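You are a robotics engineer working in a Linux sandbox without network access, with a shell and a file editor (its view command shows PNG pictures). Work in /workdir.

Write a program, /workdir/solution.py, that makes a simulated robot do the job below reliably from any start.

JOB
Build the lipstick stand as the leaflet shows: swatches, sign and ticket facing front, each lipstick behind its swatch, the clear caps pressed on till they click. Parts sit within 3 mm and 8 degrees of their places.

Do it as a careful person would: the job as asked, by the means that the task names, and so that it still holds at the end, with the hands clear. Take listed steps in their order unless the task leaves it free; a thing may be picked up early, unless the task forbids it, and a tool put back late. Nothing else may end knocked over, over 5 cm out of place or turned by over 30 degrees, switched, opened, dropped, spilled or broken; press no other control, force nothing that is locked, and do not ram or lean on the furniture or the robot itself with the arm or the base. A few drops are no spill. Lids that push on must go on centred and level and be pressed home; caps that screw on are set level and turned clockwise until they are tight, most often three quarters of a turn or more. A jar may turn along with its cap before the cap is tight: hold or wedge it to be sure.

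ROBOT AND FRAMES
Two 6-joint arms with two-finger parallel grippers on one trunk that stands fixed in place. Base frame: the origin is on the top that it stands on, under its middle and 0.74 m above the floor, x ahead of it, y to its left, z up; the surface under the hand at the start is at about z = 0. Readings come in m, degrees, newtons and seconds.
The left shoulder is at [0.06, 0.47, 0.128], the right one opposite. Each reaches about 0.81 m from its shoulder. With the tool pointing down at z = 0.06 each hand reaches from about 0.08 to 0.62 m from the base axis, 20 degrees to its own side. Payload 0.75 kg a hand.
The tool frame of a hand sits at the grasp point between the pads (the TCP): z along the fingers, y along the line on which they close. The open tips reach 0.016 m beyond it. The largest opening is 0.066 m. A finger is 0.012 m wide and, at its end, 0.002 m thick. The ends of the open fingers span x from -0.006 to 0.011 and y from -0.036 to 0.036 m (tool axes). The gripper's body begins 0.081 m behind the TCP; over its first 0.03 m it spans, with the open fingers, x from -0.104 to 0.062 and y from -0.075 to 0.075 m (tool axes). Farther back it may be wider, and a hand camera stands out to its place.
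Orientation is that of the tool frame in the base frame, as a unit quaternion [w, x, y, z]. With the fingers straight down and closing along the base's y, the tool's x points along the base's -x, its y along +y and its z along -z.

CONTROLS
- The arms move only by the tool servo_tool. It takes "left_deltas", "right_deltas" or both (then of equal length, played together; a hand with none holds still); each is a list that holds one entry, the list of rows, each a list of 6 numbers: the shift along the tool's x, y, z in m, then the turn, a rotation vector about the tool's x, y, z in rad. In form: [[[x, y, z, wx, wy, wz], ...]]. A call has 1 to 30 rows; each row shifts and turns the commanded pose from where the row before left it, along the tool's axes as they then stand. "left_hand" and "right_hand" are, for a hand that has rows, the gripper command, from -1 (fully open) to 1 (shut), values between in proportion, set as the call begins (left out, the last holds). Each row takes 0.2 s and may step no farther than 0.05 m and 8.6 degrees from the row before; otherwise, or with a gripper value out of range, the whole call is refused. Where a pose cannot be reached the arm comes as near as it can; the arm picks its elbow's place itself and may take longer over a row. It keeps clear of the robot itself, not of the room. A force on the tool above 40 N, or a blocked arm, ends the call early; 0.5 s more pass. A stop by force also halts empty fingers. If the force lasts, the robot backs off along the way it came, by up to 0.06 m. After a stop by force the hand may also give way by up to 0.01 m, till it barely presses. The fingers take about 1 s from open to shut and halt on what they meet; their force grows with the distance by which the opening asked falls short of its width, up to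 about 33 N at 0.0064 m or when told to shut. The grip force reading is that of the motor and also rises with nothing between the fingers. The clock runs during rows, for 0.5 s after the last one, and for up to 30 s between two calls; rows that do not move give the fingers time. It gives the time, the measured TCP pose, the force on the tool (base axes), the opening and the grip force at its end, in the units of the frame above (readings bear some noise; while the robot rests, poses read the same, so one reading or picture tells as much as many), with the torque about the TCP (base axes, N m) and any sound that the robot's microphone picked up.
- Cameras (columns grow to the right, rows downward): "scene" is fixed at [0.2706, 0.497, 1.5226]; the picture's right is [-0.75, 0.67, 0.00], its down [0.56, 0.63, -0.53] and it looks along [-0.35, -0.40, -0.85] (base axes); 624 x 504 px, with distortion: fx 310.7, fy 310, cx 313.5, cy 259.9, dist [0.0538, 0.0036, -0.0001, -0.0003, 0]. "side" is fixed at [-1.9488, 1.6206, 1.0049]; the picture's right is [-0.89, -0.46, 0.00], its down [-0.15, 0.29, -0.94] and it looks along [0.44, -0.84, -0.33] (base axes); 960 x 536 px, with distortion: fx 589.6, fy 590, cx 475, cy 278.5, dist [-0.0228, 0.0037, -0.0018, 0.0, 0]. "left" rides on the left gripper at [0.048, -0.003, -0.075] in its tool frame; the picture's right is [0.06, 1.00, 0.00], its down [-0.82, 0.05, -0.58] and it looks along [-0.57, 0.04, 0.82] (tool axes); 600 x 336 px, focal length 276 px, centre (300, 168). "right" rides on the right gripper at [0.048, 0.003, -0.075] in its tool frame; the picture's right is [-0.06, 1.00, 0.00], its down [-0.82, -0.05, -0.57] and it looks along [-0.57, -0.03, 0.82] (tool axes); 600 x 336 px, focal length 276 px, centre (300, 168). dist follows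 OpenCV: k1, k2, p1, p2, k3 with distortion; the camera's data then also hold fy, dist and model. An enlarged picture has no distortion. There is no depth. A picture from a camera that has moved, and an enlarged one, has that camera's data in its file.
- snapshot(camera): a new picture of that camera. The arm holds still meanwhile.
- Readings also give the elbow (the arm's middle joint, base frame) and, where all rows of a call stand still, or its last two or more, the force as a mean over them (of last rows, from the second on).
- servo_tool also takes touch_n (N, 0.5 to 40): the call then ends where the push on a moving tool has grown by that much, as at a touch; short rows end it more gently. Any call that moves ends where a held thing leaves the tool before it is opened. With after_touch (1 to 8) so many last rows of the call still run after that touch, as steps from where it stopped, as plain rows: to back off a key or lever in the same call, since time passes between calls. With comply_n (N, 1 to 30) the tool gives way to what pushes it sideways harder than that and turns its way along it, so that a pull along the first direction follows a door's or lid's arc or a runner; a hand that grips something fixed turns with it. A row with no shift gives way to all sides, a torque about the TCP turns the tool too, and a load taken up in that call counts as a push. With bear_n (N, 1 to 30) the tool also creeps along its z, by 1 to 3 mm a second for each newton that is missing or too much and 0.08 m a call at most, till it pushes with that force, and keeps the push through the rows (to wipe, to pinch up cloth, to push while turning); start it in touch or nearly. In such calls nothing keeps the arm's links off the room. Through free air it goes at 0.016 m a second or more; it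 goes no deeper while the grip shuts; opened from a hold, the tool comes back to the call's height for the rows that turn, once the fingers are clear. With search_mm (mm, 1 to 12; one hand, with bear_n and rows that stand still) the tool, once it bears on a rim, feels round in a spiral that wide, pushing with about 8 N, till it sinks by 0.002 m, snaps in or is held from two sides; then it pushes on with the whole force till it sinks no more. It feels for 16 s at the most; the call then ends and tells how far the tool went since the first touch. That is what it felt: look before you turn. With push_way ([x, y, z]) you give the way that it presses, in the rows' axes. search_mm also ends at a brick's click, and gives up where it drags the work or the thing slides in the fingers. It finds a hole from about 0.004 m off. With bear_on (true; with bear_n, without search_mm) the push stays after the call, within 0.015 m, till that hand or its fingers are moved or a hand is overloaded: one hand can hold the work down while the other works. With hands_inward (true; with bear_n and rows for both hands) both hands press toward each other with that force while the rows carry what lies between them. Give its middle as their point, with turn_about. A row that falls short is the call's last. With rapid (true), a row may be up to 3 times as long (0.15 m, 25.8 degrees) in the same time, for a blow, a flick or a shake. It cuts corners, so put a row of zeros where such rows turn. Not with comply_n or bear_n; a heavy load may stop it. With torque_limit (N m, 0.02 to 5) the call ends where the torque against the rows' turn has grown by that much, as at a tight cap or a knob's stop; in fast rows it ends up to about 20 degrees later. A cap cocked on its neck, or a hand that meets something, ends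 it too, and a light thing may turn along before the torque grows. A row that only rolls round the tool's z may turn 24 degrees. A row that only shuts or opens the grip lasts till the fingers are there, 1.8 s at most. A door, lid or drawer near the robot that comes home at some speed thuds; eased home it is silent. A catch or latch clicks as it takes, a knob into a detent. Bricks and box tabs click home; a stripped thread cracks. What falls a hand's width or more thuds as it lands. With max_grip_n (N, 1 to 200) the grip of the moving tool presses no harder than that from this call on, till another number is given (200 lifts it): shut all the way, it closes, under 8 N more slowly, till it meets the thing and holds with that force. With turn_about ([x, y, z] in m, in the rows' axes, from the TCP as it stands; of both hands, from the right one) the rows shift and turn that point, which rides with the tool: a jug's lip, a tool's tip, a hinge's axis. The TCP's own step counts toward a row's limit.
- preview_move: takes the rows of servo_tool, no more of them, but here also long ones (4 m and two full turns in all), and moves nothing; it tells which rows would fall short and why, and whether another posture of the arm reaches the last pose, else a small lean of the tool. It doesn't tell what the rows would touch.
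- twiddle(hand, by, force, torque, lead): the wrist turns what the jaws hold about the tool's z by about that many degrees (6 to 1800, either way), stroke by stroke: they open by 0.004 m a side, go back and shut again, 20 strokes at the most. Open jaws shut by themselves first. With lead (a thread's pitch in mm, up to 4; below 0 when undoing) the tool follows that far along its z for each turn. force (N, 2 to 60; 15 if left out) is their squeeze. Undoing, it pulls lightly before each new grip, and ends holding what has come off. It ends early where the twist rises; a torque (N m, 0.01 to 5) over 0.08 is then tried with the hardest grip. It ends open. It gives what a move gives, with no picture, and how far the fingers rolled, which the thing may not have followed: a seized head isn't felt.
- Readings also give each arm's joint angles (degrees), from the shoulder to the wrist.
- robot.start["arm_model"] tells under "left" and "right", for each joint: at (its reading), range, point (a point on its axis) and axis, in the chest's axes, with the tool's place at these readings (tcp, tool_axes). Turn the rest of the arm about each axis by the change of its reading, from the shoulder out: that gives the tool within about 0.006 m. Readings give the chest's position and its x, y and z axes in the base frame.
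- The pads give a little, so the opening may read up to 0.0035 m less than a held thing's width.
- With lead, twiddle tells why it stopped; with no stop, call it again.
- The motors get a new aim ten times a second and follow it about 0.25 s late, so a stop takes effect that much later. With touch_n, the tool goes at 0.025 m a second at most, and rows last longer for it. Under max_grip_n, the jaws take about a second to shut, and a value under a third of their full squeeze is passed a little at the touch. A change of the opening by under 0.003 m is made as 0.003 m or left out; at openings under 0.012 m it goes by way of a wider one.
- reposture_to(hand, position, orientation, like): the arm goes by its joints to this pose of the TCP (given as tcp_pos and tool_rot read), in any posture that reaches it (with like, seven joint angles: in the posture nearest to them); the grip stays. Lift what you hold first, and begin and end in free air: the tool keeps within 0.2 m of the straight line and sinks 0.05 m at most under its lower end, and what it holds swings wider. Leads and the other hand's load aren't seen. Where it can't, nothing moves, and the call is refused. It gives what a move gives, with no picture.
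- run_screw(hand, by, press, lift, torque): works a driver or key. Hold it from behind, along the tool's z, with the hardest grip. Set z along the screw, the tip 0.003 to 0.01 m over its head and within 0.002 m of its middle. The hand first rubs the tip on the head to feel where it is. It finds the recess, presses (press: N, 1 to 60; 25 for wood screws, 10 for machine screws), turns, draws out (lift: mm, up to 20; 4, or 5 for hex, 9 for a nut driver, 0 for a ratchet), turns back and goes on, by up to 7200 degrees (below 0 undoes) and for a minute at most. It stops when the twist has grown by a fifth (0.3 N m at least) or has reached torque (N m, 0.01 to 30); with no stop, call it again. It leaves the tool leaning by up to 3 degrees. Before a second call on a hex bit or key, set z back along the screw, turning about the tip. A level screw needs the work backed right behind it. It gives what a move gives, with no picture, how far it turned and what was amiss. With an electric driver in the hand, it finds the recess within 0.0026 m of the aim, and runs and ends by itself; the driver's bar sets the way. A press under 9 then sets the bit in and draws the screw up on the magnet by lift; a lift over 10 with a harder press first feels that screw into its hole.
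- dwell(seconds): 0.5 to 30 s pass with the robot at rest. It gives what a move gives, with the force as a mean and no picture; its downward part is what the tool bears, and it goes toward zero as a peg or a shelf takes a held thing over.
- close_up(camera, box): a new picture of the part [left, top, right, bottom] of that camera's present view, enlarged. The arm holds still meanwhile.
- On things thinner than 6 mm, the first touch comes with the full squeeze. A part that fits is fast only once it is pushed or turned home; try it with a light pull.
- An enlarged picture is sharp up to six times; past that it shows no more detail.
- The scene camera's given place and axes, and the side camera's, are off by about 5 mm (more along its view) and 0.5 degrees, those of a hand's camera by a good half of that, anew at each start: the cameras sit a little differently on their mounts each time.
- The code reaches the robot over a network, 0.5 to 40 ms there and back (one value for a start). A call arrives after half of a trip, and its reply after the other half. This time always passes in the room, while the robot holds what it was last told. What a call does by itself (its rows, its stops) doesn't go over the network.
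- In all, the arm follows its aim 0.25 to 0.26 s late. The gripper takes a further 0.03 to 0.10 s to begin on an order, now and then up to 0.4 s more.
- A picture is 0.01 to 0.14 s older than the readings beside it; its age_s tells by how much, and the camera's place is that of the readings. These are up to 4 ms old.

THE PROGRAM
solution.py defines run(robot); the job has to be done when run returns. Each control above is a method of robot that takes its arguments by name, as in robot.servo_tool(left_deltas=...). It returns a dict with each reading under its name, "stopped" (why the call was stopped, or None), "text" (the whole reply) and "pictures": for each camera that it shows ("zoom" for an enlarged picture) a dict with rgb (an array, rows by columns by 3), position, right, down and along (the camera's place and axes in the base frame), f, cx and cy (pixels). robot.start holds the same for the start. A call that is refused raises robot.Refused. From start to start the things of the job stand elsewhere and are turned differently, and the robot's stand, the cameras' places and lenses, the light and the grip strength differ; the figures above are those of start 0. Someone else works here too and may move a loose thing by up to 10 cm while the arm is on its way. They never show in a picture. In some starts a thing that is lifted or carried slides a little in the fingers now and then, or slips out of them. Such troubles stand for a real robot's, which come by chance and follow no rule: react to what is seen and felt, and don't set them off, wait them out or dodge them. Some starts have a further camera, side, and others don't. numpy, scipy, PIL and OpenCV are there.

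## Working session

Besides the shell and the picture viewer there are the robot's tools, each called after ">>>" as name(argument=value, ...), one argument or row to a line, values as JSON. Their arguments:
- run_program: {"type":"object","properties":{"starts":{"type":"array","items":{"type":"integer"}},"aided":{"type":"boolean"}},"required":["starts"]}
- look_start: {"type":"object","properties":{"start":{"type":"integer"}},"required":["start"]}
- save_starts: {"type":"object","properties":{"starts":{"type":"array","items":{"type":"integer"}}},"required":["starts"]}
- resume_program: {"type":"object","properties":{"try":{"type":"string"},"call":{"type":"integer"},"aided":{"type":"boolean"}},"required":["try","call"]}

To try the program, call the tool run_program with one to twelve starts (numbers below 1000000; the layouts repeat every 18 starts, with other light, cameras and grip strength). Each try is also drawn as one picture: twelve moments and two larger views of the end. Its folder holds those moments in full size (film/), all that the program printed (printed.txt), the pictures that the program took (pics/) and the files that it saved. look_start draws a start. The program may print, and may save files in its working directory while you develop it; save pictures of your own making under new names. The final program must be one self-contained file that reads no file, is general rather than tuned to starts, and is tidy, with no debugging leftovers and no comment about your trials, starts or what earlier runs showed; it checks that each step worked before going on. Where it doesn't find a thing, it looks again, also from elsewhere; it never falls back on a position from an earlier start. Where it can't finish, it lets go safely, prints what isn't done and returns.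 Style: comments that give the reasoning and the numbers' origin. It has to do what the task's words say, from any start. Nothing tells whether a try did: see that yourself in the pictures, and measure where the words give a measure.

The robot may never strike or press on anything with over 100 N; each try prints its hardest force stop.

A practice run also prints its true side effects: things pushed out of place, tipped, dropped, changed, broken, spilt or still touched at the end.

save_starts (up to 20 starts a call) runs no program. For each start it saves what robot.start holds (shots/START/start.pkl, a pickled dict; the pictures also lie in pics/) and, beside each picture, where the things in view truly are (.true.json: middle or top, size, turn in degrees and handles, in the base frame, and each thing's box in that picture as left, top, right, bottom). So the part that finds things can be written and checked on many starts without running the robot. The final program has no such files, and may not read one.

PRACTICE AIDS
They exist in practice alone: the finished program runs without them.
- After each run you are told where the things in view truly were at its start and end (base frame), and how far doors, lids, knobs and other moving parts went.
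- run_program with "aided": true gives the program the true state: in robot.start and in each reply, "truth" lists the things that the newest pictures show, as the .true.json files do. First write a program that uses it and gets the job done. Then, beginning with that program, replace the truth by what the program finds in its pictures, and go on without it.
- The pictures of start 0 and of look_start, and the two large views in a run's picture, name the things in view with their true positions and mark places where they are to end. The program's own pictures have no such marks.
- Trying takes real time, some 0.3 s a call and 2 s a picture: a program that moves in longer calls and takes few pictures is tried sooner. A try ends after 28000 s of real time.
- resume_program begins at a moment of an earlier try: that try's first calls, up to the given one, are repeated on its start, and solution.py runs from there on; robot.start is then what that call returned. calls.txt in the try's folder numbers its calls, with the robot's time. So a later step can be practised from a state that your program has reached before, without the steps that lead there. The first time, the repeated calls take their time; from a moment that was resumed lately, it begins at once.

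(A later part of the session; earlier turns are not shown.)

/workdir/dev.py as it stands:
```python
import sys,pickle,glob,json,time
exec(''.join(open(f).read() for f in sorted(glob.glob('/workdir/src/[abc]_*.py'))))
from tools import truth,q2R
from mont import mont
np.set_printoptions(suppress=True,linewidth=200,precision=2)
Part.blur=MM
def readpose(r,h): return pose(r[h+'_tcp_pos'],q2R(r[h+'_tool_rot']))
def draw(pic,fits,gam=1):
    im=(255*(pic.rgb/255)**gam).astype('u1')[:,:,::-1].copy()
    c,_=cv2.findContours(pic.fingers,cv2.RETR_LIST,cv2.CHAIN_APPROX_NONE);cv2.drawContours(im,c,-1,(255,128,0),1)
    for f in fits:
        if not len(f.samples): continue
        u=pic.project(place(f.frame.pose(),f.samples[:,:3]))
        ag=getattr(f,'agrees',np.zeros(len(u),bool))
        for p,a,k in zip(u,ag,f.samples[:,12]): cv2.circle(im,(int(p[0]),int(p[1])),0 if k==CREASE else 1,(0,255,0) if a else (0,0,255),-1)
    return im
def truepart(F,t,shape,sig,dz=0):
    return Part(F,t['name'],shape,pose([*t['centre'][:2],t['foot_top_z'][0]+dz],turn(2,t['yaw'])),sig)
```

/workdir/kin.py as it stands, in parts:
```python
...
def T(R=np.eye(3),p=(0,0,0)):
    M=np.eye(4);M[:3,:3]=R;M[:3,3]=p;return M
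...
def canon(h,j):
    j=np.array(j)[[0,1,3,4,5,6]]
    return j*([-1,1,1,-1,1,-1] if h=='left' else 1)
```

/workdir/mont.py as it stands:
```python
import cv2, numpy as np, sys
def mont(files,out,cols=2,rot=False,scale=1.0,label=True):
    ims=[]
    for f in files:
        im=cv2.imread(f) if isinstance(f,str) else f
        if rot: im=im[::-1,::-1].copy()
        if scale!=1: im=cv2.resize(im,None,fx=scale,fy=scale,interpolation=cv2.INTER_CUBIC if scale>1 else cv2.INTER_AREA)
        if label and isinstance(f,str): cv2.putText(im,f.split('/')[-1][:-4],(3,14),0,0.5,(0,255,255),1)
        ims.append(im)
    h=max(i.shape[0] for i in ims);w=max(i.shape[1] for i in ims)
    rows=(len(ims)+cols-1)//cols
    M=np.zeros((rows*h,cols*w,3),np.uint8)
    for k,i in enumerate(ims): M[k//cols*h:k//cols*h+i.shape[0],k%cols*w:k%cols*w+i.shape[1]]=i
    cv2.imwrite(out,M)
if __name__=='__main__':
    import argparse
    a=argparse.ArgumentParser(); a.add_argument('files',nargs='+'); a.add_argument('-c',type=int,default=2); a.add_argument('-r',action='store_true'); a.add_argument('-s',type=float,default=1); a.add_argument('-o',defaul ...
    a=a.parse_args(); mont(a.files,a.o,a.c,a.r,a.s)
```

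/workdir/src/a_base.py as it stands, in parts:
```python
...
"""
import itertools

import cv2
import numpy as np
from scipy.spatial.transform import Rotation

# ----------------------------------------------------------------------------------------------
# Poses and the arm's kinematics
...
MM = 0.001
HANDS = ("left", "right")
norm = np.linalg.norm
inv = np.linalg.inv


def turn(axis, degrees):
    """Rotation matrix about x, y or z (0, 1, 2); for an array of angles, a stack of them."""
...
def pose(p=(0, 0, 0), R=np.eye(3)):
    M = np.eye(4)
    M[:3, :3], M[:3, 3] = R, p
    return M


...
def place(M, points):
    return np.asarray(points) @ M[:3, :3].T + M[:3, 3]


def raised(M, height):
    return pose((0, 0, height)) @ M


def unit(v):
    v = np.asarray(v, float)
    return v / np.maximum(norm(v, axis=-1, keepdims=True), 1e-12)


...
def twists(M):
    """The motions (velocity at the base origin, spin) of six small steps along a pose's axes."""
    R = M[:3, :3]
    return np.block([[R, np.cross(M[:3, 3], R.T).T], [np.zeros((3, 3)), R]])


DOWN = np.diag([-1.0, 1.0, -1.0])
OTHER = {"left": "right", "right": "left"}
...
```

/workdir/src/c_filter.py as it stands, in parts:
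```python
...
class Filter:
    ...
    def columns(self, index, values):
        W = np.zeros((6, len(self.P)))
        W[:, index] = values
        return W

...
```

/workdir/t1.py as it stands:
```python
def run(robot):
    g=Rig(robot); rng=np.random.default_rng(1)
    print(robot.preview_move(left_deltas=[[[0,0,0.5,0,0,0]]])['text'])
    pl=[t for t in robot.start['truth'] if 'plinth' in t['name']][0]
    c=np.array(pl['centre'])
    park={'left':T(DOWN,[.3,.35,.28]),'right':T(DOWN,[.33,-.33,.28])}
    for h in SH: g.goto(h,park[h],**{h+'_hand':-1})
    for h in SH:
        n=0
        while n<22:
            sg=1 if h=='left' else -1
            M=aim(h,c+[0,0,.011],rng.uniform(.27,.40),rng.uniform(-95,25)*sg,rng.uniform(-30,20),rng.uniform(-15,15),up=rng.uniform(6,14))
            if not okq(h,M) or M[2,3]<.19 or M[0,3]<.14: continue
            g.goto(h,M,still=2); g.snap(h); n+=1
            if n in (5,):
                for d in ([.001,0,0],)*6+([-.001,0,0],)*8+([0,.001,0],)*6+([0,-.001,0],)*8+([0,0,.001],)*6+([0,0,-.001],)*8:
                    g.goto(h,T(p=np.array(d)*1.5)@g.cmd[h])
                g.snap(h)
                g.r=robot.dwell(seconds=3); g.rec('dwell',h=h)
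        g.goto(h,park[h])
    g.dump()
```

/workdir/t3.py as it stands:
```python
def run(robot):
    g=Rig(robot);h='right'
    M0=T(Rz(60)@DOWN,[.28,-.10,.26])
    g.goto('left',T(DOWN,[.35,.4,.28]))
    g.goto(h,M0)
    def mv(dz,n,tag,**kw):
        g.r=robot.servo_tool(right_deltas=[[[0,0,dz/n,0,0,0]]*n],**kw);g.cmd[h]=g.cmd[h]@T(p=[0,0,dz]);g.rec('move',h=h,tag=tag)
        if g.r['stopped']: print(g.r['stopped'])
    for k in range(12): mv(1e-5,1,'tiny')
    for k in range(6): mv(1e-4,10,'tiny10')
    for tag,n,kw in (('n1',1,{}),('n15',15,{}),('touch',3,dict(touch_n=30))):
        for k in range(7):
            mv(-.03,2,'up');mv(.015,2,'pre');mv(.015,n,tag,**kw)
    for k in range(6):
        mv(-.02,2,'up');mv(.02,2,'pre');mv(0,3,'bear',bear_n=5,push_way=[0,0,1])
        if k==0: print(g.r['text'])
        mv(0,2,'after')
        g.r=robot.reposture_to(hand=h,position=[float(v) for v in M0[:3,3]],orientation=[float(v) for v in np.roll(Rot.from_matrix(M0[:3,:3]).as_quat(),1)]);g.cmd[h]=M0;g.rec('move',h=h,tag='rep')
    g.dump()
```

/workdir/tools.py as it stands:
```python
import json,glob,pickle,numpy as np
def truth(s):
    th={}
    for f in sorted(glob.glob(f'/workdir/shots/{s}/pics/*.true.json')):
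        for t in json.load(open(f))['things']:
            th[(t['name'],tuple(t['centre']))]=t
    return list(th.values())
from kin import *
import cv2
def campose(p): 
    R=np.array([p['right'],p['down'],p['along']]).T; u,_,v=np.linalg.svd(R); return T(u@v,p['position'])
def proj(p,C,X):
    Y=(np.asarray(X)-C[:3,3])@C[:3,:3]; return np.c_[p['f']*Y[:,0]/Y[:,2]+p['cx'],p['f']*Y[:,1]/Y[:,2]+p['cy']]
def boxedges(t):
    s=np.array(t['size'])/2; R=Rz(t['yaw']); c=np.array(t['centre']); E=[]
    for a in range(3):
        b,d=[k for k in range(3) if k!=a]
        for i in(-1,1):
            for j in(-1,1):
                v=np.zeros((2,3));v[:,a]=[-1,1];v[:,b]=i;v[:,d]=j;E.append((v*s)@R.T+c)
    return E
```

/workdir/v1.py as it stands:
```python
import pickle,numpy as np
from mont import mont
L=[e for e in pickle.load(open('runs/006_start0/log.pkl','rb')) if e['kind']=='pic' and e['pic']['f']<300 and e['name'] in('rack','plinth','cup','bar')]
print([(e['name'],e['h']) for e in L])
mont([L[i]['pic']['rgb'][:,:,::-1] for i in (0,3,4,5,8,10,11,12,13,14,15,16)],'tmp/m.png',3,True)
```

>>> run_program(
  starts=[2],
  aided=true,
)

```text
start 2: the program ran to its end; ended at 130 s after 113 calls; force stops 0; side effects: none; picture: runs/009_start2/film.png
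truly, at the start (base frame, m): lipstick stand plinth middle [0.266, -0.003, 0.011], turned -88.0 degrees; stepped side panel middle [0.341, 0.21, 0.066], turned -90.0 degrees; stepped side panel middle [0.341, 0.15, 0.066], turned -90.0 degrees; pale swatch bar middle [0.337, -0.263, 0.008], turned -91.0 degrees; dark swatch bar middle [0.416, -0.285, 0.008], turned -101.0 degrees; header sign middle [0.453, 0.23, 0.047], turned -90.0 degrees; price ticket middle [0.336, 0.29, 0.028], turned -90.0 degrees; white swab cup middle [0.245, 0.15, 0.021], turned -83.0 degrees; grey swab cup middle [0.088, 0.208, 0.021], turned -88.0 degrees; beige lipstick middle [0.278, -0.344, 0.034], turned -103.0 degrees; pink lipstick middle [0.391, -0.106, 0.034], turned -83.0 degrees; orange lipstick middle [0.329, -0.473, 0.034], turned -115.0 degrees; red lipstick middle [0.24, -0.15, 0.034], turned -95.0 degrees; purple lipstick middle [0.379, -0.423, 0.034], turned -65.0 degrees; brown lipstick middle [0.288, -0.285, 0.034], turned -103.0 degrees; lipstick cap middle [0.283, -0.416, 0.022], turned -106.0 degrees
truly, at the end (base frame, m): lipstick stand plinth middle [0.266, -0.003, 0.011], turned -88.0 degrees; stepped side panel middle [0.341, 0.21, 0.066], turned -90.0 degrees; stepped side panel middle [0.341, 0.15, 0.066], turned -90.0 degrees; pale swatch bar middle [0.337, -0.263, 0.008], turned -91.0 degrees; dark swatch bar middle [0.416, -0.285, 0.008], turned -101.0 degrees; header sign middle [0.453, 0.23, 0.047], turned -90.0 degrees; price ticket middle [0.336, 0.29, 0.028], turned -90.0 degrees; white swab cup middle [0.245, 0.15, 0.021], turned -83.0 degrees; grey swab cup middle [0.088, 0.208, 0.021], turned -88.0 degrees; beige lipstick middle [0.278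, -0.344, 0.034], turned -103.0 degrees; pink lipstick middle [0.391, -0.106, 0.034], turned -83.0 degrees; orange lipstick middle [0.329, -0.473, 0.034], turned -115.0 degrees; red lipstick middle [0.24, -0.15, 0.034], turned -95.0 degrees; purple lipstick middle [0.379, -0.423, 0.034], turned -65.0 degrees; brown lipstick middle [0.288, -0.285, 0.034], turned -103.0 degrees; eye brush middle [0.266, 0.492, 0.013], turned -90.0 degrees
clock: 105.5
left_tcp_pos: [0.3525, 0.3992, 0.2737]
left_tool_rot: [-0.008, 0.0, 1.0, 0.004]
left_contact_force: [2.3, -0.1, -2.2]
left_mean force: [2.21, 0.01, -2.45]
left_wrist_torque: [-0.05, 0.04, -0.01]
left_width: 0.066
left_grip_force: 0.1
left_joint angles: [13.7, -10.0, 0.0, 92.4, -0.1, 98.6, 13.7]
left_elbow: [0.067, 0.468, 0.4339]
right_tcp_pos: [0.2813, -0.0974, 0.2447]
right_tool_rot: [-0.008, -0.5, 0.866, -0.009]
right_contact_force: [6.2, 11.3, 4.5]
right_mean force: [6.78, 11.09, 5.2]
right_wrist_torque: [-0.23, 0.13, 0.0]
right_width: 0.066
right_grip_force: 0.1
right_joint angles: [59.5, 16.3, 0.0, 65.1, -0.5, 100.0, -0.6]
right_elbow: [0.1319, -0.3481, 0.399]
right joints allow a turn about the tool's z of: [170.0, -170.0]
chest position: [-0.0, 0.0, 0.128]
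chest axes: [[1.0, 0.0, 0.0], [0.0, 1.0, 0.0], [0.0, 0.0, 1.0]]
```

```bash
cd /workdir && cat > an8.py <<'E'
from dev import *
from kin import canon
L=[e for e in pickle.load(open(sorted(glob.glob('runs/*_start2/log.pkl'))[-1],'rb')) if 'tag' in e]
h='right';last=None;S={}
for e in L:
    M=readpose(e['r'],h);j=canon(h,e['r'][h+'_joint angles'])
    if last: S.setdefault(e['tag'],[]).append(np.r_[(M[:3,3]-last[1])*1000,(M[:3,3]-[.28,-.1,.26])*1000,j-last[0],e['r']['clock']-last[2]])
    last=j,M[:3,3],e['r']['clock']
for k,v in S.items():
    v=np.array(v);print(k,'mean',v.mean(0)[:6],'sd',v.std(0)[:6])
    if k in('tiny','tiny10','bear','after'): print(v.round(1))
E
python an8.py
```

```text
tiny mean [ 0.   0.   0.  -1.  -2.7 -0.6] sd [0. 0. 0. 0. 0. 0.]
[[ 0.   0.   0.  -1.  -2.7 -0.6  0.   0.   0.   0.   0.   0.   0.7]
 [ 0.   0.   0.  -1.  -2.7 -0.6  0.   0.   0.   0.   0.   0.   0.7]
 [ 0.   0.   0.  -1.  -2.7 -0.6  0.   0.   0.   0.   0.   0.   0.7]
 [ 0.   0.   0.  -1.  -2.7 -0.6  0.   0.   0.   0.   0.   0.   0.7]
 [ 0.   0.   0.  -1.  -2.7 -0.6  0.   0.   0.   0.   0.   0.   0.7]
 [ 0.   0.   0.  -1.  -2.7 -0.6  0.   0.   0.   0.   0.   0.   0.7]
 [ 0.   0.   0.  -1.  -2.7 -0.6  0.   0.   0.   0.   0.   0.   0.7]
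 [ 0.   0.   0.  -1.  -2.7 -0.6  0.   0.   0.   0.   0.   0.   0.7]
 [ 0.   0.   0.  -1.  -2.7 -0.6  0.   0.   0.   0.   0.   0.   0.7]
 [ 0.   0.   0.  -1.  -2.7 -0.6  0.   0.   0.   0.   0.   0.   0.8]
 [ 0.   0.   0.  -1.  -2.7 -0.6  0.   0.   0.   0.   0.   0.   0.7]]
tiny10 mean [ 0.    0.02  0.   -1.   -2.67 -0.6 ] sd [0.   0.04 0.   0.   0.05 0.  ]
[[ 0.   0.   0.  -1.  -2.7 -0.6  0.   0.   0.   0.   0.   0.   2.5]
 [ 0.   0.   0.  -1.  -2.7 -0.6  0.   0.   0.   0.   0.   0.   2.5]
 [ 0.   0.   0.  -1.  -2.7 -0.6  0.   0.   0.   0.   0.   0.   2.5]
 [ 0.   0.   0.  -1.  -2.7 -0.6  0.   0.   0.   0.   0.   0.   2.5]
 [ 0.   0.1  0.  -1.  -2.6 -0.6  0.   0.   0.   0.   0.   0.   2.5]
 [ 0.   0.   0.  -1.  -2.6 -0.6  0.   0.   0.   0.   0.   0.   2.5]]
up mean [-1.72 -2.64 33.6  -0.59 -0.18 25.01] sd [0.72 1.02 4.03 0.39 0.63 6.57]
pre mean [  1.7    2.71 -19.24   1.11   2.53   5.78] sd [0.23 0.26 2.42 0.32 0.61 8.57]
n1 mean [  0.29   0.57 -17.54   1.56   3.2   -7.3 ] sd [0.16 0.38 0.27 0.21 0.42 0.77]
n15 mean [  0.24   0.09 -18.44   1.29   2.64  -7.64] sd [0.54 0.89 1.5  0.16 0.34 0.44]
touch mean [  0.46   0.5  -17.17   1.63   3.17  -7.33] sd [0.36 0.67 1.38 0.48 0.69 0.28]
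bear mean [  0.08   0.07  -9.9    1.03   2.28 -19.93] sd [0.16 0.35 1.15 0.26 0.31 2.21]
[[ -0.2  -0.6  -8.    1.3   2.6 -15.3   0.   -0.5   2.4   0.   -1.8   0.    1.1]
 [  0.    0.  -10.8   0.7   2.5 -21.4   0.    0.    2.1   0.   -1.7   0.    1.1]
 [  0.2   0.1 -11.2   1.3   2.6 -20.8   0.   -0.1   2.3   0.   -1.8   0.    1.2]
 [  0.3   0.1 -10.8   1.2   2.2 -22.1   0.   -0.1   2.2   0.   -1.8   0.    1.1]
 [  0.1   0.2  -8.9   1.    2.  -20.4   0.   -0.1   1.9   0.   -1.7   0.    1.1]
 [  0.1   0.6  -9.7   0.7   1.8 -19.6   0.    0.    2.    0.   -1.7   0.    1.2]]
after mean [  0.02   0.02  -0.02   1.05   2.3  -19.95] sd [0.04 0.04 0.04 0.24 0.28 2.22]
[[  0.    0.    0.    1.3   2.6 -15.3   0.    0.    0.    0.    0.    0.    0.9]
 [  0.    0.    0.    0.7   2.5 -21.4   0.    0.    0.    0.    0.    0.    0.9]
 [  0.    0.   -0.1   1.3   2.6 -20.9   0.    0.    0.    0.   -0.1   0.    0.9]
 [  0.    0.    0.    1.2   2.2 -22.1   0.    0.    0.    0.   -0.1   0.    0.9]
 [  0.    0.    0.    1.    2.  -20.4   0.    0.    0.    0.    0.    0.    0.9]
 [  0.1   0.1   0.    0.8   1.9 -19.6   0.    0.    0.    0.    0.    0.    0.9]]
rep mean [ -0.88  -1.15   5.08   0.17   1.15 -14.87] sd [0.37 0.1  2.16 0.32 0.26 0.76]
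```

```bash
cd /workdir
python - <<'E'
from dev import *
L=[e for e in pickle.load(open('runs/006_start0/log.pkl','rb')) if e['kind']=='pic' and e['name'] in('bar','plinth','cup','rack')]
print([(i,e['name'],round(e['pic']['f']/276,1)) for i,e in enumerate(L)])
Z=[e for e in L if e['name']=='bar' and e['pic']['f']>300]
Y=[e for e in L if e['name']=='cup' and e['pic']['f']>300]+[L[16],L[18]]+[L[1],L[4]]
mont([e['pic']['rgb'][:,:,::-1] for e in (Z+Y)[:15]],'tmp/m.png',3,True)
E
```

```text
[(0, 'rack', 1.0), (1, 'rack', 2.0), (2, 'rack', 2.0), (3, 'rack', 1.0), (4, 'rack', 2.0), (5, 'rack', 2.0), (6, 'rack', 1.0), (7, 'rack', 2.0), (8, 'rack', 2.0), (9, 'rack', 1.0), (10, 'rack', 2.0), (11, 'rack', 2.0), (12, 'rack', 1.0), (13, 'rack', 2.0), (14, 'rack', 2.0), (15, 'plinth', 1.0), (16, 'plinth', 2.0), (17, 'plinth', 2.0), (18, 'plinth', 2.0), (19, 'plinth', 1.0), (20, 'plinth', 2.0), (21, 'plinth', 2.0), (22, 'plinth', 2.0), (23, 'cup', 1.0), (24, 'cup', 4.0), (25, 'plinth', 1.0), (26, 'plinth', 2.0), (27, 'plinth', 2.0), (28, 'plinth', 2.0), (29, 'plinth', 1.0), (30, 'plinth', 2.0), (31, 'plinth', 2.0), (32, 'plinth', 2.0), (33, 'bar', 1.0), (34, 'bar', 2.0), (35, 'bar', 6.0), (36, 'bar', 1.0), (37, 'bar', 2.0), (38, 'bar', 6.0), (39, 'bar', 1.0), (40, 'bar', 2.0), (41, 'bar', 6.0), (42, 'bar', 1.0), (43, 'bar', 2.0), (44, 'bar', 6.0), (45, 'bar', 1.0), (46, 'bar', 2.0), (47, 'bar', 6.0)]
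```

View /workdir/tmp/m.png

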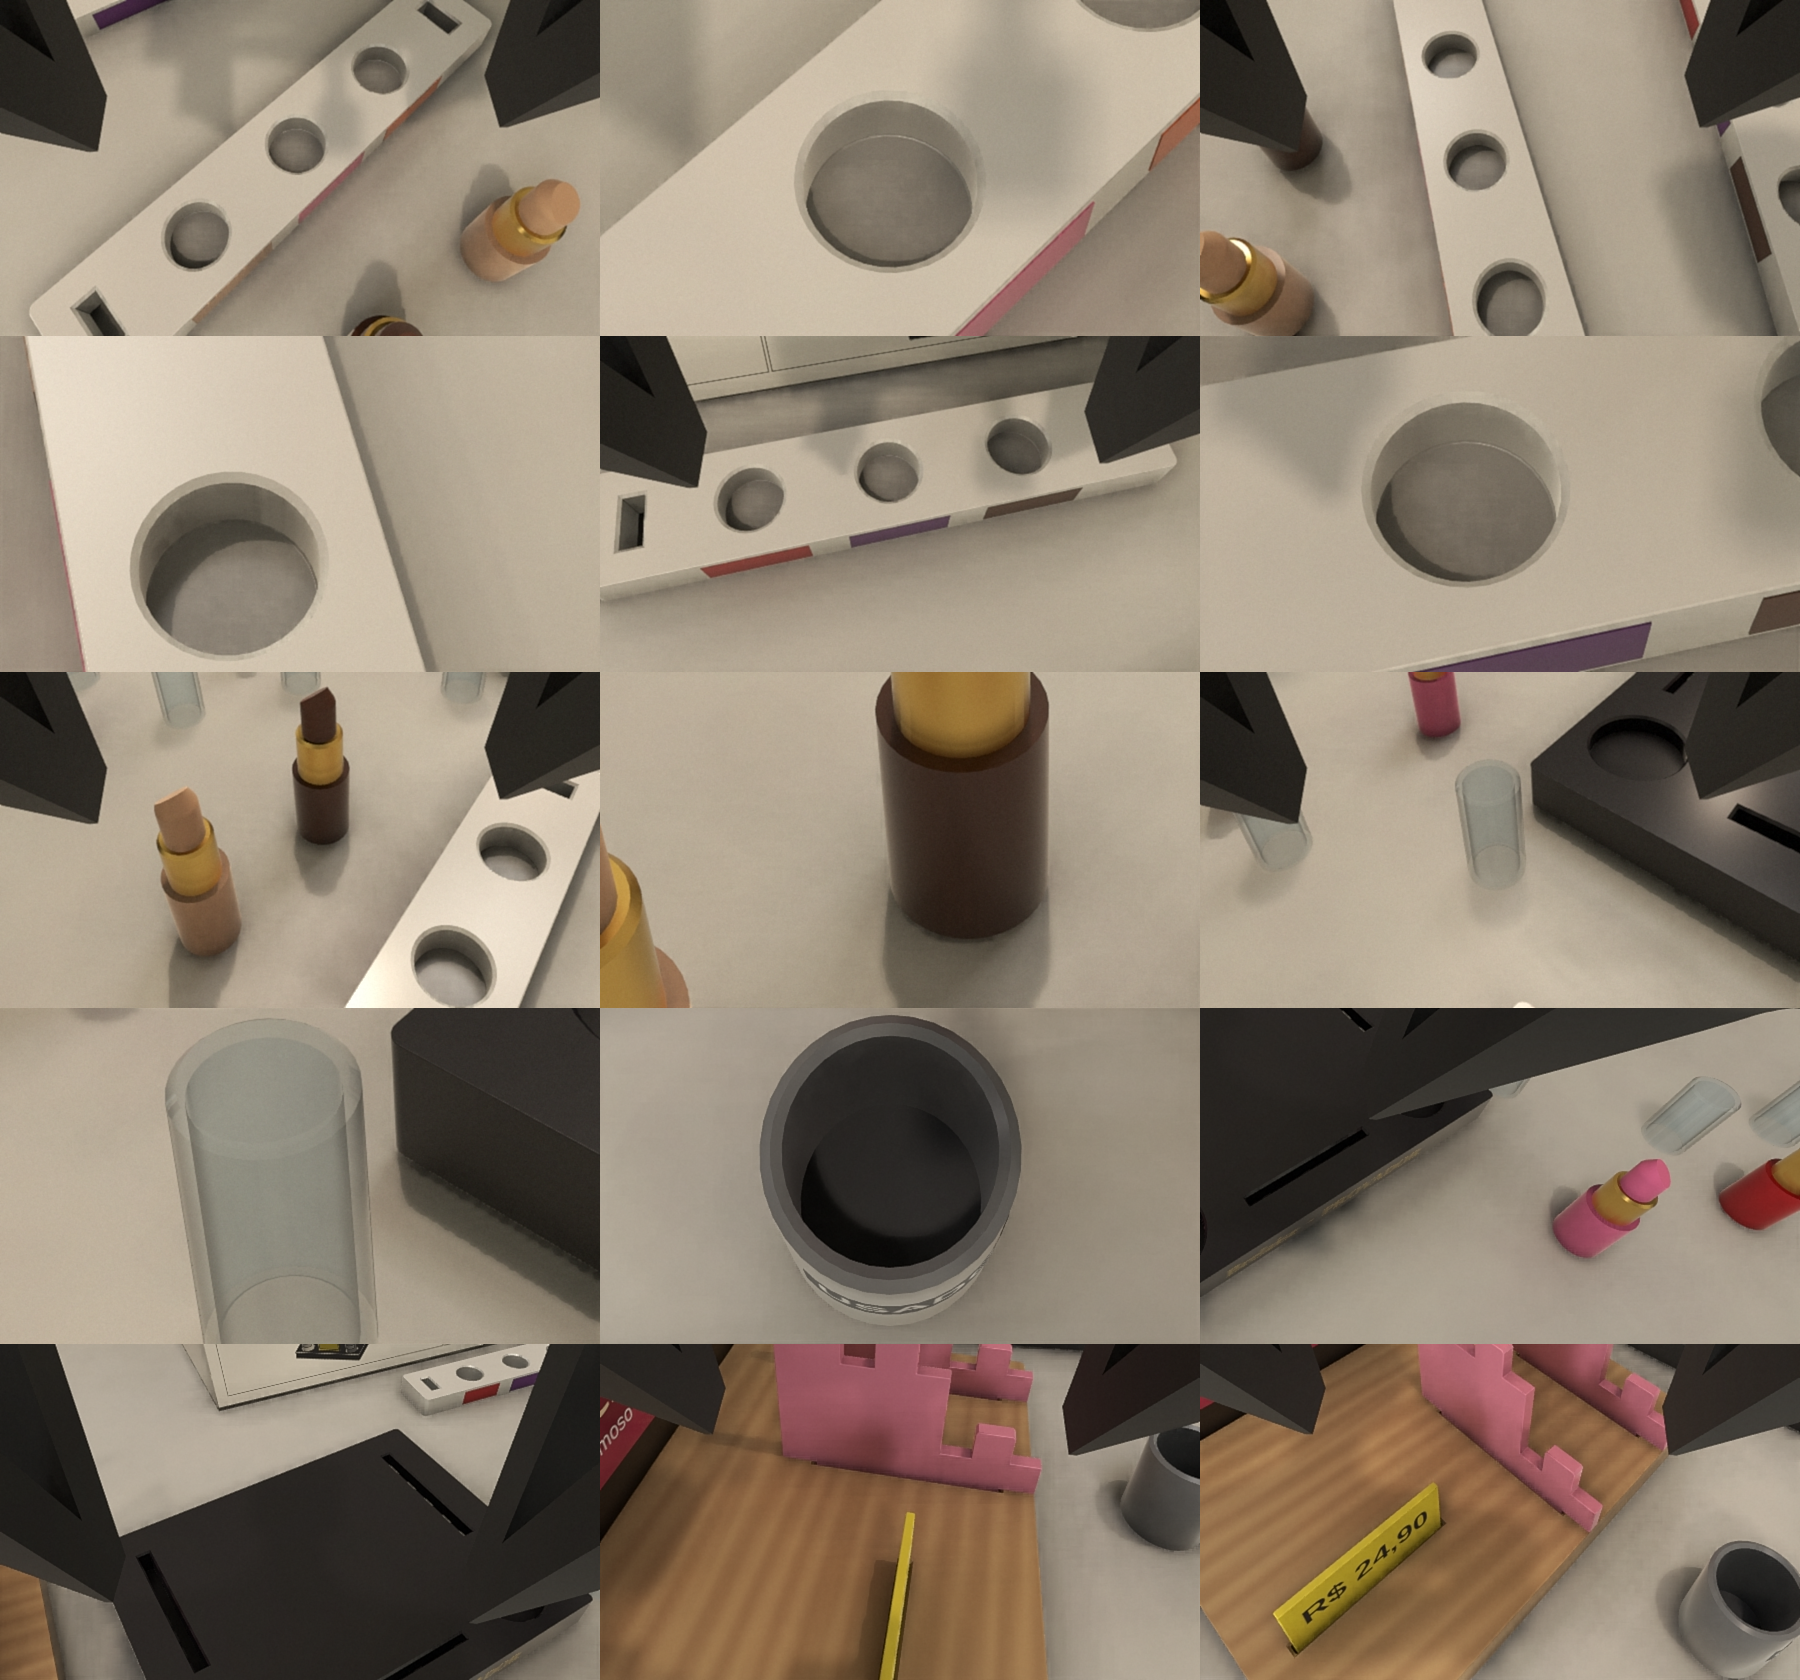

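```bash
cd /workdir && mkdir -p old && cp -r src old/src1 && mv an*.py efit.py t1.py t2.py t3.py v1.py old/ && rm -f tmp/an1.pkl tmp/an2.pkl tmp/ims.pkl && python - <<'E'
s=open('src/a_base.py').read()
s=s[:s.index('DOWN = np.diag')]
s=s.replace('''import numpy as np
from scipy.spatial''','''import numpy as np
from scipy.optimize import linear_sum_assignment
from scipy.sparse.csgraph import dijkstra
from scipy.spatial''')
s=s.replace('''HANDS = ("left", "right")
''','''HANDS = ("left", "right")
UP = np.array([0.0, 0.0, 1.0])
DOWN = np.diag([-1.0, 1.0, -1.0])  # the tool pointing down, its camera toward the robot
''')
s=s.replace('''    M = np.eye(4)
    M[:3, :3], M[:3, 3] = R, p
    return M
''','''    """A pose as a 4 x 4 matrix; for stacks of positions or rotations, a stack of them."""
    M = np.zeros(np.broadcast_shapes(np.shape(p)[:-1], R.shape[:-2]) + (4, 4))
    M[..., :3, :3], M[..., :3, 3], M[..., 3, 3] = R, p, 1
    return M
''')
s=s.replace('''    return np.asarray(points) @ M[:3, :3].T + M[:3, 3]
''','''    """Points of a pose's frame in the outer frame; a stack of poses gives a stack of point sets."""
    shift = M[:3, 3] if M.ndim == 2 else M[..., None, :3, 3]
    return np.asarray(points) @ np.swapaxes(M[..., :3, :3], -1, -2) + shift
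''')
s=s.replace('''    return pose((0, 0, height)) @ M
''','''    return pose(np.multiply.outer(height, UP)) @ M
''')
s+='''def rigid(position, axes):
    """A pose from rounded axes, given as rows."""
    return pose(position, Rotation.from_matrix(np.transpose(axes)).as_matrix())


# Link lengths as arm_model gives them. Joints here are waist, shoulder, elbow, forearm roll,
# wrist bend and wrist roll, counted alike for both arms; base is the pose of the shoulder.
SHOULDER = {"left": pose((0.06, 0.47, 0.128)), "right": pose((0.06, -0.47, 0.128))}
UPPER_ARM, ELBOW_OFFSET, FOREARM, HAND = 0.3, 0.06, 0.3, 0.1997
JOINT_AXES = (2, 1, 1, 2, 1, 2)


def links(base, q):
    """Rotations and points of the six joints, and the TCP; q may be a stack of postures."""
    q = np.asarray(q, float)
    turns = [base[:3, :3]] + [turn(axis, q[..., i]) for i, axis in enumerate(JOINT_AXES)]
    Rs = list(itertools.accumulate(turns, np.matmul))[1:]
    shoulder = np.broadcast_to(base[:3, 3], q.shape[:-1] + (3,))
    elbow = shoulder + Rs[1] @ [ELBOW_OFFSET, 0, UPPER_ARM]
    wrist = elbow + Rs[2][..., 2] * FOREARM
    return Rs, [shoulder, shoulder, elbow, wrist, wrist, wrist], wrist + Rs[5][..., 2] * HAND


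def forward(base, q):
    Rs, _, tcp = links(base, q)
    return pose(tcp, Rs[5])


def inverse(base, M):
    """Joint angles, elbow up, for a tool pose or a stack of them. Out of reach the arm is straight."""
    M = inv(base) @ M
    w = M[..., :3, 3] - M[..., :3, 2] * HAND
    upper, offset = np.hypot(UPPER_ARM, ELBOW_OFFSET), np.arctan2(ELBOW_OFFSET, UPPER_ARM)
    bend = np.arccos(np.clip(((w * w).sum(-1) - upper ** 2 - FOREARM ** 2) / (2 * upper * FOREARM), -1, 1))
    rise = (np.arctan2(np.hypot(w[..., 0], w[..., 1]), w[..., 2]) - offset
            - np.arctan2(FOREARM * np.sin(bend), upper + FOREARM * np.cos(bend)))
    arm = np.degrees([np.arctan2(w[..., 1], w[..., 0]), rise, bend + offset])
    W = np.swapaxes(turn(2, arm[0]) @ turn(1, arm[1] + arm[2]), -1, -2) @ M[..., :3, :3]
    wrist = np.degrees([np.arctan2(W[..., 1, 2], W[..., 0, 2]), np.arccos(np.clip(W[..., 2, 2], -1, 1)),
                        np.arctan2(W[..., 2, 1], -W[..., 2, 0])])
    return np.stack([*arm, *wrist], -1)


def joint_twists(base, q):
    """The tool's motion for one degree of each joint, in the form of twists()."""
    Rs, points, _ = links(base, q)
    axes = np.array([R[:, a] for R, a in zip(Rs, JOINT_AXES)])
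    return np.radians(np.hstack([np.cross(points, axes), axes]).T)


def point_motion(W, points):
    """How points move with the twists that are the columns of W: points by 3 by columns."""
    return W[:3] + np.swapaxes(np.cross(W[3:].T, np.asarray(points)[:, None]), 1, 2)


def joint_room(q):
    """Degrees that a posture has to spare. The bounds lie inside the joints' ranges and keep off the
    stretched elbow (11) and wrist (0); rolled far, the hand's large bracket nears the forearm."""
    room = np.minimum(q - [-120, -70, 22, -130, 15, -168], [120, 66, 165, 130, 120, 168] - q).min(-1)
    return np.minimum(room, np.interp(np.abs(q[..., 5]), (80, 130), (120, 95)) - q[..., 4])


'''
open('src/a_base.py','w').write(s)
E
cat > src/b_shapes.py <<'E'
# ----------------------------------------------------------------------------------------------
# Shapes: solids for clearance and hiding, edges for finding and fitting
# ----------------------------------------------------------------------------------------------
# How an edge shows: as any change, as a dark outline, as a dark opening, as a faint fold.
ANY, DARK, HOLE, CREASE = range(4)
# The columns of an edge sample. A cylinder's flank is kept as a point on its axis and a radius.
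POINT, TANGENT, FACE1, FACE2, KIND, NUMBER, RADIUS = slice(0, 3), slice(3, 6), slice(6, 9), slice(9, 12), 12, 13, 14


class Shape:
    """A rigid thing in its own frame. Sizes are passed in millimetres and kept in metres."""

    def __init__(self, clear=False):
        self.boxes, self.cylinders, self.clear = [], [], clear
        self.edges = np.zeros((0, 15))

    def add_edge(self, points, tangent, face1, face2, kind, radius=0):
        vectors = [np.broadcast_to(unit(v), points.shape) for v in (tangent, face1, face2)]
        number = self.edges[-1, NUMBER] + 1 if len(self.edges) else 0
        rows = np.hstack([points * MM, *vectors, np.tile([kind, number, radius * MM], (len(points), 1))])
        self.edges = np.vstack([self.edges, rows])

    def line(self, a, b, face1, face2, kind=ANY, trim=1.5, radius=0):
        a, b = np.array(a, float), np.array(b, float)
        length = norm(b - a)
        trim = min(trim, 0.35 * length)
        along = np.linspace(trim, length - trim, int(np.clip(length / 2, 2, 50)))
        self.add_edge(a + along[:, None] * unit(b - a), b - a, face1, face2, kind, radius)

    def ring(self, centre, radius, face=UP, kind=ANY):
        """A circle round a vertical axis: a rim of a cylinder, or (HOLE) of an opening."""
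        a = np.linspace(0, 2 * np.pi, 32, endpoint=False)
        for out in np.split(np.c_[np.cos(a), np.sin(a), 0 * a], 4):
            self.add_edge(centre + radius * out, np.cross(UP, out), face, -out if kind == HOLE else out, kind)

    def slot(self, x, y, z, width, length):
        corners = np.array([(-1, -1, 0), (1, -1, 0), (1, 1, 0), (-1, 1, 0)]) * [width / 2, length / 2, 0] + [x, y, z]
        for a, b in zip(corners, np.roll(corners, -1, 0)):
            self.line(a, b, UP, np.cross(UP, b - a), HOLE)

    def prism(self, outline, axis, low, high, kind=ANY, trim=1.5):
        """The edges of an anticlockwise outline that is drawn out along an axis."""
        along = np.eye(3)[axis]
        corners = np.array(outline, float) @ np.eye(3)[[(axis + 1) % 3, (axis + 2) % 3]]
        sides = np.roll(corners, -1, 0) - corners
        normals = np.cross(sides, along)
        for k, corner in enumerate(corners):
            for level, face in ((low, -along), (high, along)):
                start = corner + level * along
                self.line(start, start + sides[k], face, normals[k], kind, trim)
            if trim < 2 and sides[k] @ normals[k - 1] < 0:  # a wide trim marks rounded corners
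                self.line(corner + low * along, corner + high * along, normals[k - 1], normals[k], kind)

    def box(self, xs, ys, zs):
        self.boxes.append(np.array([xs, ys, zs], float).T * MM)
        return self

    def block(self, width, depth, low, high, kind=ANY, trim=1.5):
        x, y = width / 2, depth / 2
        self.prism([(-x, -y), (x, -y), (x, y), (-x, y)], 2, low, high, kind, trim)
        return self.box((-x, x), (-y, y), (low, high))

    def cylinder(self, radius, low, high):
        self.cylinders.append((radius * MM, low * MM, high * MM))
        return self

    def flanks(self, radius, low, high):
        for side in (-1, 1):
            self.line((0, 0, low), (0, 0, high), 0 * UP, 0 * UP, radius=side * radius)

    def seen_from(self, eye, edges):
        """For an eye in the shape's frame, or a column of eyes: where those edge samples lie, which
        of them face it, and which are mere folds between two faces that it both sees."""
        sight = eye - edges[:, POINT]
        radius, across = edges[:, RADIUS], np.maximum(norm(sight[..., :2], axis=-1), 1e-6)
        out, share = sight * [1, 1, 0] / across[..., None], np.clip(radius / across, -1, 1)[..., None]
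        points = edges[:, POINT] + radius[:, None] * (share * out + np.sqrt(1 - share ** 2) * np.cross(UP, out))
        front1, front2 = ((unit(sight) * edges[:, face]).sum(-1) > 0.03 for face in (FACE1, FACE2))
        hole = edges[:, KIND] == HOLE
        facing = np.where(radius != 0, across > 2 * np.abs(radius), front1 | (front2 & ~hole))
        return points, facing, front1 & front2 & ~hole

    def distance(self, points):
        """Signed distance of points from the solids."""
        gaps = [np.maximum(low - points, points - high) for low, high in self.boxes]
        for radius, low, high in self.cylinders:
            z = points[..., 2]
            gaps.append(np.stack([norm(points[..., :2], axis=-1) - radius, low - z, z - high], -1))
        return np.min([norm(np.maximum(g, 0), axis=-1) + np.minimum(g.max(-1), 0) for g in gaps], 0)

    def hides(self, eye, points, grow):
        """Which points lie behind the solids, grown by that much, as seen from the eye."""
        ray = points - eye + 1e-12
        hidden = np.zeros(ray.shape[:-1], bool)
        for low, high in self.boxes:
            t0, t1 = (low - grow - eye) / ray, (high + grow - eye) / ray
            hidden |= np.maximum(np.minimum(t0, t1).max(-1), 0) < np.minimum(np.maximum(t0, t1).min(-1), 1)
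        for radius, low, high in self.cylinders:
            a, b, c = ((u * v)[..., :2].sum(-1) for u, v in ((ray, ray), (ray, eye), (eye, eye)))
            half = np.sqrt(np.maximum(b * b - a * (c - (radius + grow) ** 2), 0))
            t0, t1 = (low - grow - eye[..., 2]) / ray[..., 2], (high + grow - eye[..., 2]) / ray[..., 2]
            enter = np.maximum((-b - half) / a, np.minimum(t0, t1))
            leave = np.minimum((-b + half) / a, np.maximum(t0, t1))
            hidden |= np.maximum(enter, 0) < np.minimum(leave, 1)
        return hidden

    def pieces(self):
        """The corner points of each solid."""
        around = turn(2, np.arange(0, 360, 30))[:, :, 0]
        return ([np.array(list(itertools.product(*box.T))) for box in self.boxes]
                + [np.vstack([r * around + low * UP, r * around + high * UP]) for r, low, high in self.cylinders])

    @functools.cached_property
    def corners(self):
        return np.vstack(self.pieces())

    @functools.cached_property
    def bounds(self):
        return self.corners.min(0), self.corners.max(0)

    @functools.cached_property
    def skin(self):
        """Points on the shape, close enough together to stand for it in a test of clearance."""
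        straight = self.edges[(self.edges[:, KIND] != HOLE) & (self.edges[:, RADIUS] == 0), POINT]
        return np.vstack([self.corners, straight[::len(straight) // 70 + 1]])


# A part's frame has x to the right, y to the back and z up as the stand is seen from the front.
PLINTH_TOP, PANEL_X, PANEL_Y, TICKET_Y, CUP_X, CUP_Y = 22, 85, 25, -66, 75, -58.5
LOW_STEP, HIGH_STEP, NOTCH = (0, -34, 16), (0, 8, 56), (0, 41.5, 90)  # on a panel, from its shoulder
HOLE_PITCH, HOLE_FLOOR, COLLAR = 45, 4, 32  # in a bar, and the height of a lipstick's case
RACK_TOP = 18


def plinth_shape():
    s = Shape().block(220, 170, 2, PLINTH_TOP, DARK, trim=6)
    for side in (-1, 1):
        s.slot(side * PANEL_X, PANEL_Y, PLINTH_TOP, 6.9, 81)
        s.ring((side * CUP_X, CUP_Y, PLINTH_TOP), 18.8, kind=HOLE)
    s.slot(0, TICKET_Y, PLINTH_TOP, 71.5, 4.4)
    return s


def panel_shape():
    """The origin is on the shoulder, over the middle of the tenon."""
    s = Shape()
    s.prism([(-55, 0), (-40, 0), (-40, -14), (40, -14), (40, 0), (55, 0), (55, 110), (43.7, 110), (43.7, 90),
             (39.3, 90), (39.3, 110), (29, 110), (29, 56), (16, 56), (16, 70.5), (0, 70.5), (0, 56), (-13, 56),
             (-13, 16), (-26, 16), (-26, 30.5), (-42, 30.5), (-42, 16), (-55, 16)], 0, -3, 3)
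    for ys, zs in (((-40, 40), (-14, 16)), ((-55, 55), (0, 16)), ((-42, -26), (0, 30.5)), ((-13, 55), (0, 56)),
                   ((0, 16), (0, 70.5)), ((29, 55), (0, 110))):
        s.box((-3, 3), ys, zs)
    return s


def bar_shape():
    s = Shape().block(200, 38, 0, 16, trim=4)
    for k in (-1, 0, 1):  # both edges of each hole's chamfer show
        s.ring((k * HOLE_PITCH, 0, 16), 12, kind=HOLE)
        s.ring((k * HOLE_PITCH, 0, 15), 11, kind=HOLE)
    for side in (-1, 1):
        s.slot(side * PANEL_X, 0, 15.6, 7.7, 17.8)
    return s


def lipstick_shape():
    s = Shape().cylinder(10, 0, COLLAR).cylinder(8, COLLAR, 48).cylinder(6, 48, 68)
    for radius, low, high in ((10, 0, COLLAR), (8, COLLAR + 2, 48), (6, 50, 59)):
        s.flanks(radius, low, high)
    s.ring((0, 0, 0), 10, -UP)
    s.ring((0, 0, COLLAR), 10)
    s.ring((0, 0, 48), 8)
    return s


def cap_shape():
    s = Shape(clear=True).cylinder(10.5, 0, 43)
    for radius, top in ((10.5, 43), (8.5, 41)):  # the bore shows more strongly than the outside
        s.flanks(radius, 0, top)
        s.ring((0, 0, 0), radius, -UP)
        s.ring((0, 0, top), radius)
    return s


def cup_shape():
    s = Shape().cylinder(17.8, 0, 42)
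    s.flanks(17.8, 0, 42)
    s.ring((0, 0, 0), 17.8, -UP)
    s.ring((0, 0, 42), 17.8)
    s.ring((0, 0, 41.5), 15, kind=HOLE)
    return s


PLINTH, PANEL, BAR = plinth_shape(), panel_shape(), bar_shape()
LIPSTICK, CAP, CUP = lipstick_shape(), cap_shape(), cup_shape()
SIGN, TICKET = Shape().block(200, 3, 0, 85, trim=6), Shape().block(70, 3, 0, 40)

# The edges of a finger that its own camera sees against the room: the near outer edge, the tip of
# the inner face and that face's far edge, each with its outward side. y counts from the inner face.
FINGER_EDGES = (((8.3, 1.9, 15.6), (14, 13.9, -12.4), (1, 0, 1)),
                ((8.3, 0, 15.6), (-1.5, 0, 15.7), (0, -1, 0)),
                ((-1.5, 0, 15.7), (-19.5, 5, -33.9), (0, -1, 0)))
# Convex pieces of a finger (blade, knuckle, root), as sections: z, x from, x to, y from, y to.
FINGER_PIECES = (((16.2, -2, 8.5, 0, 1.8), (-35, -18.5, 21, 4, 16.5)),
                 ((-27, 12, 22, 3, 15), (-36, 12, 27.5, 3, 18), (-46, 8, 27, 3, 18)),
                 ((-35, -18.5, 21, 4, 16.5), (-60, -22, 22, 4, 19)))
# Sections that enclose the whole finger, and balls (x, y, z, radius) that enclose the rest of the
# hand: rail, camera, the large bracket opposite it, motor and wrist.
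FINGER_HULL = np.array([(-81, -22, 22, 0, 22), (-60, -22, 27, 4, 19), (-35, -20, 27.5, 4, 18),
                        (-12, -12, 16, 2, 13), (16, -2, 8.5, 0, 2)])
HAND_BALLS = MM * np.array([(x, y, -98, 18) for x in (-9, 9) for y in range(-60, 61, 20)]
                           + [(49, 0, -84, 17), (34, 0, -96, 14), (-84, -12, -126, 27), (-84, 12, -126, 27),
                              (-48, 0, -135, 24), (0, 0, -130, 33), (0, 0, -165, 35), (0, 0, -200, 42)])


def finger_shape(width):
    s = Shape()
    for side in (-1, 1):
        mirror, half = np.array([1, side, 1]), np.array([0, width / MM / 2, 0])
        for a, b, out in FINGER_EDGES:
            a, b, out = (a + half) * mirror, (b + half) * mirror, out * mirror
            for start, end in ((a, (a + b) / 2), ((a + b) / 2, b)):
                s.line(start, end, out, out, DARK, trim=1)
    return s


def finger_pieces(width):
    """The corner points of each convex piece of both fingers, in the tool frame."""
    return [np.array([(x * MM, side * (y * MM + width / 2), z * MM)
                      for z, x0, x1, y0, y1 in piece for x in (x0, x1) for y in (y0, y1)])
            for side in (-1, 1) for piece in FINGER_PIECES]


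def finger_points(width):
    """Points over the surface of both fingers, in the tool frame."""
    levels = (16, 11, 5, -2, -10, -19, -29, -40, -52, -66)
    sections = zip(levels, *(np.interp(levels, FINGER_HULL[:, 0], column) for column in FINGER_HULL.T[1:]))
    one = MM * np.array([(x, y, z) for z, x0, x1, y0, y1 in sections
                         for x in np.linspace(x0, x1, 4) for y in (y0, y1)]) + [0, width / 2, 0]
    return np.vstack([one, one * [1, -1, 1]])


E
sed -i 's/^import itertools/import functools\nimport itertools/' src/a_base.py
```

```text
(no output)
```

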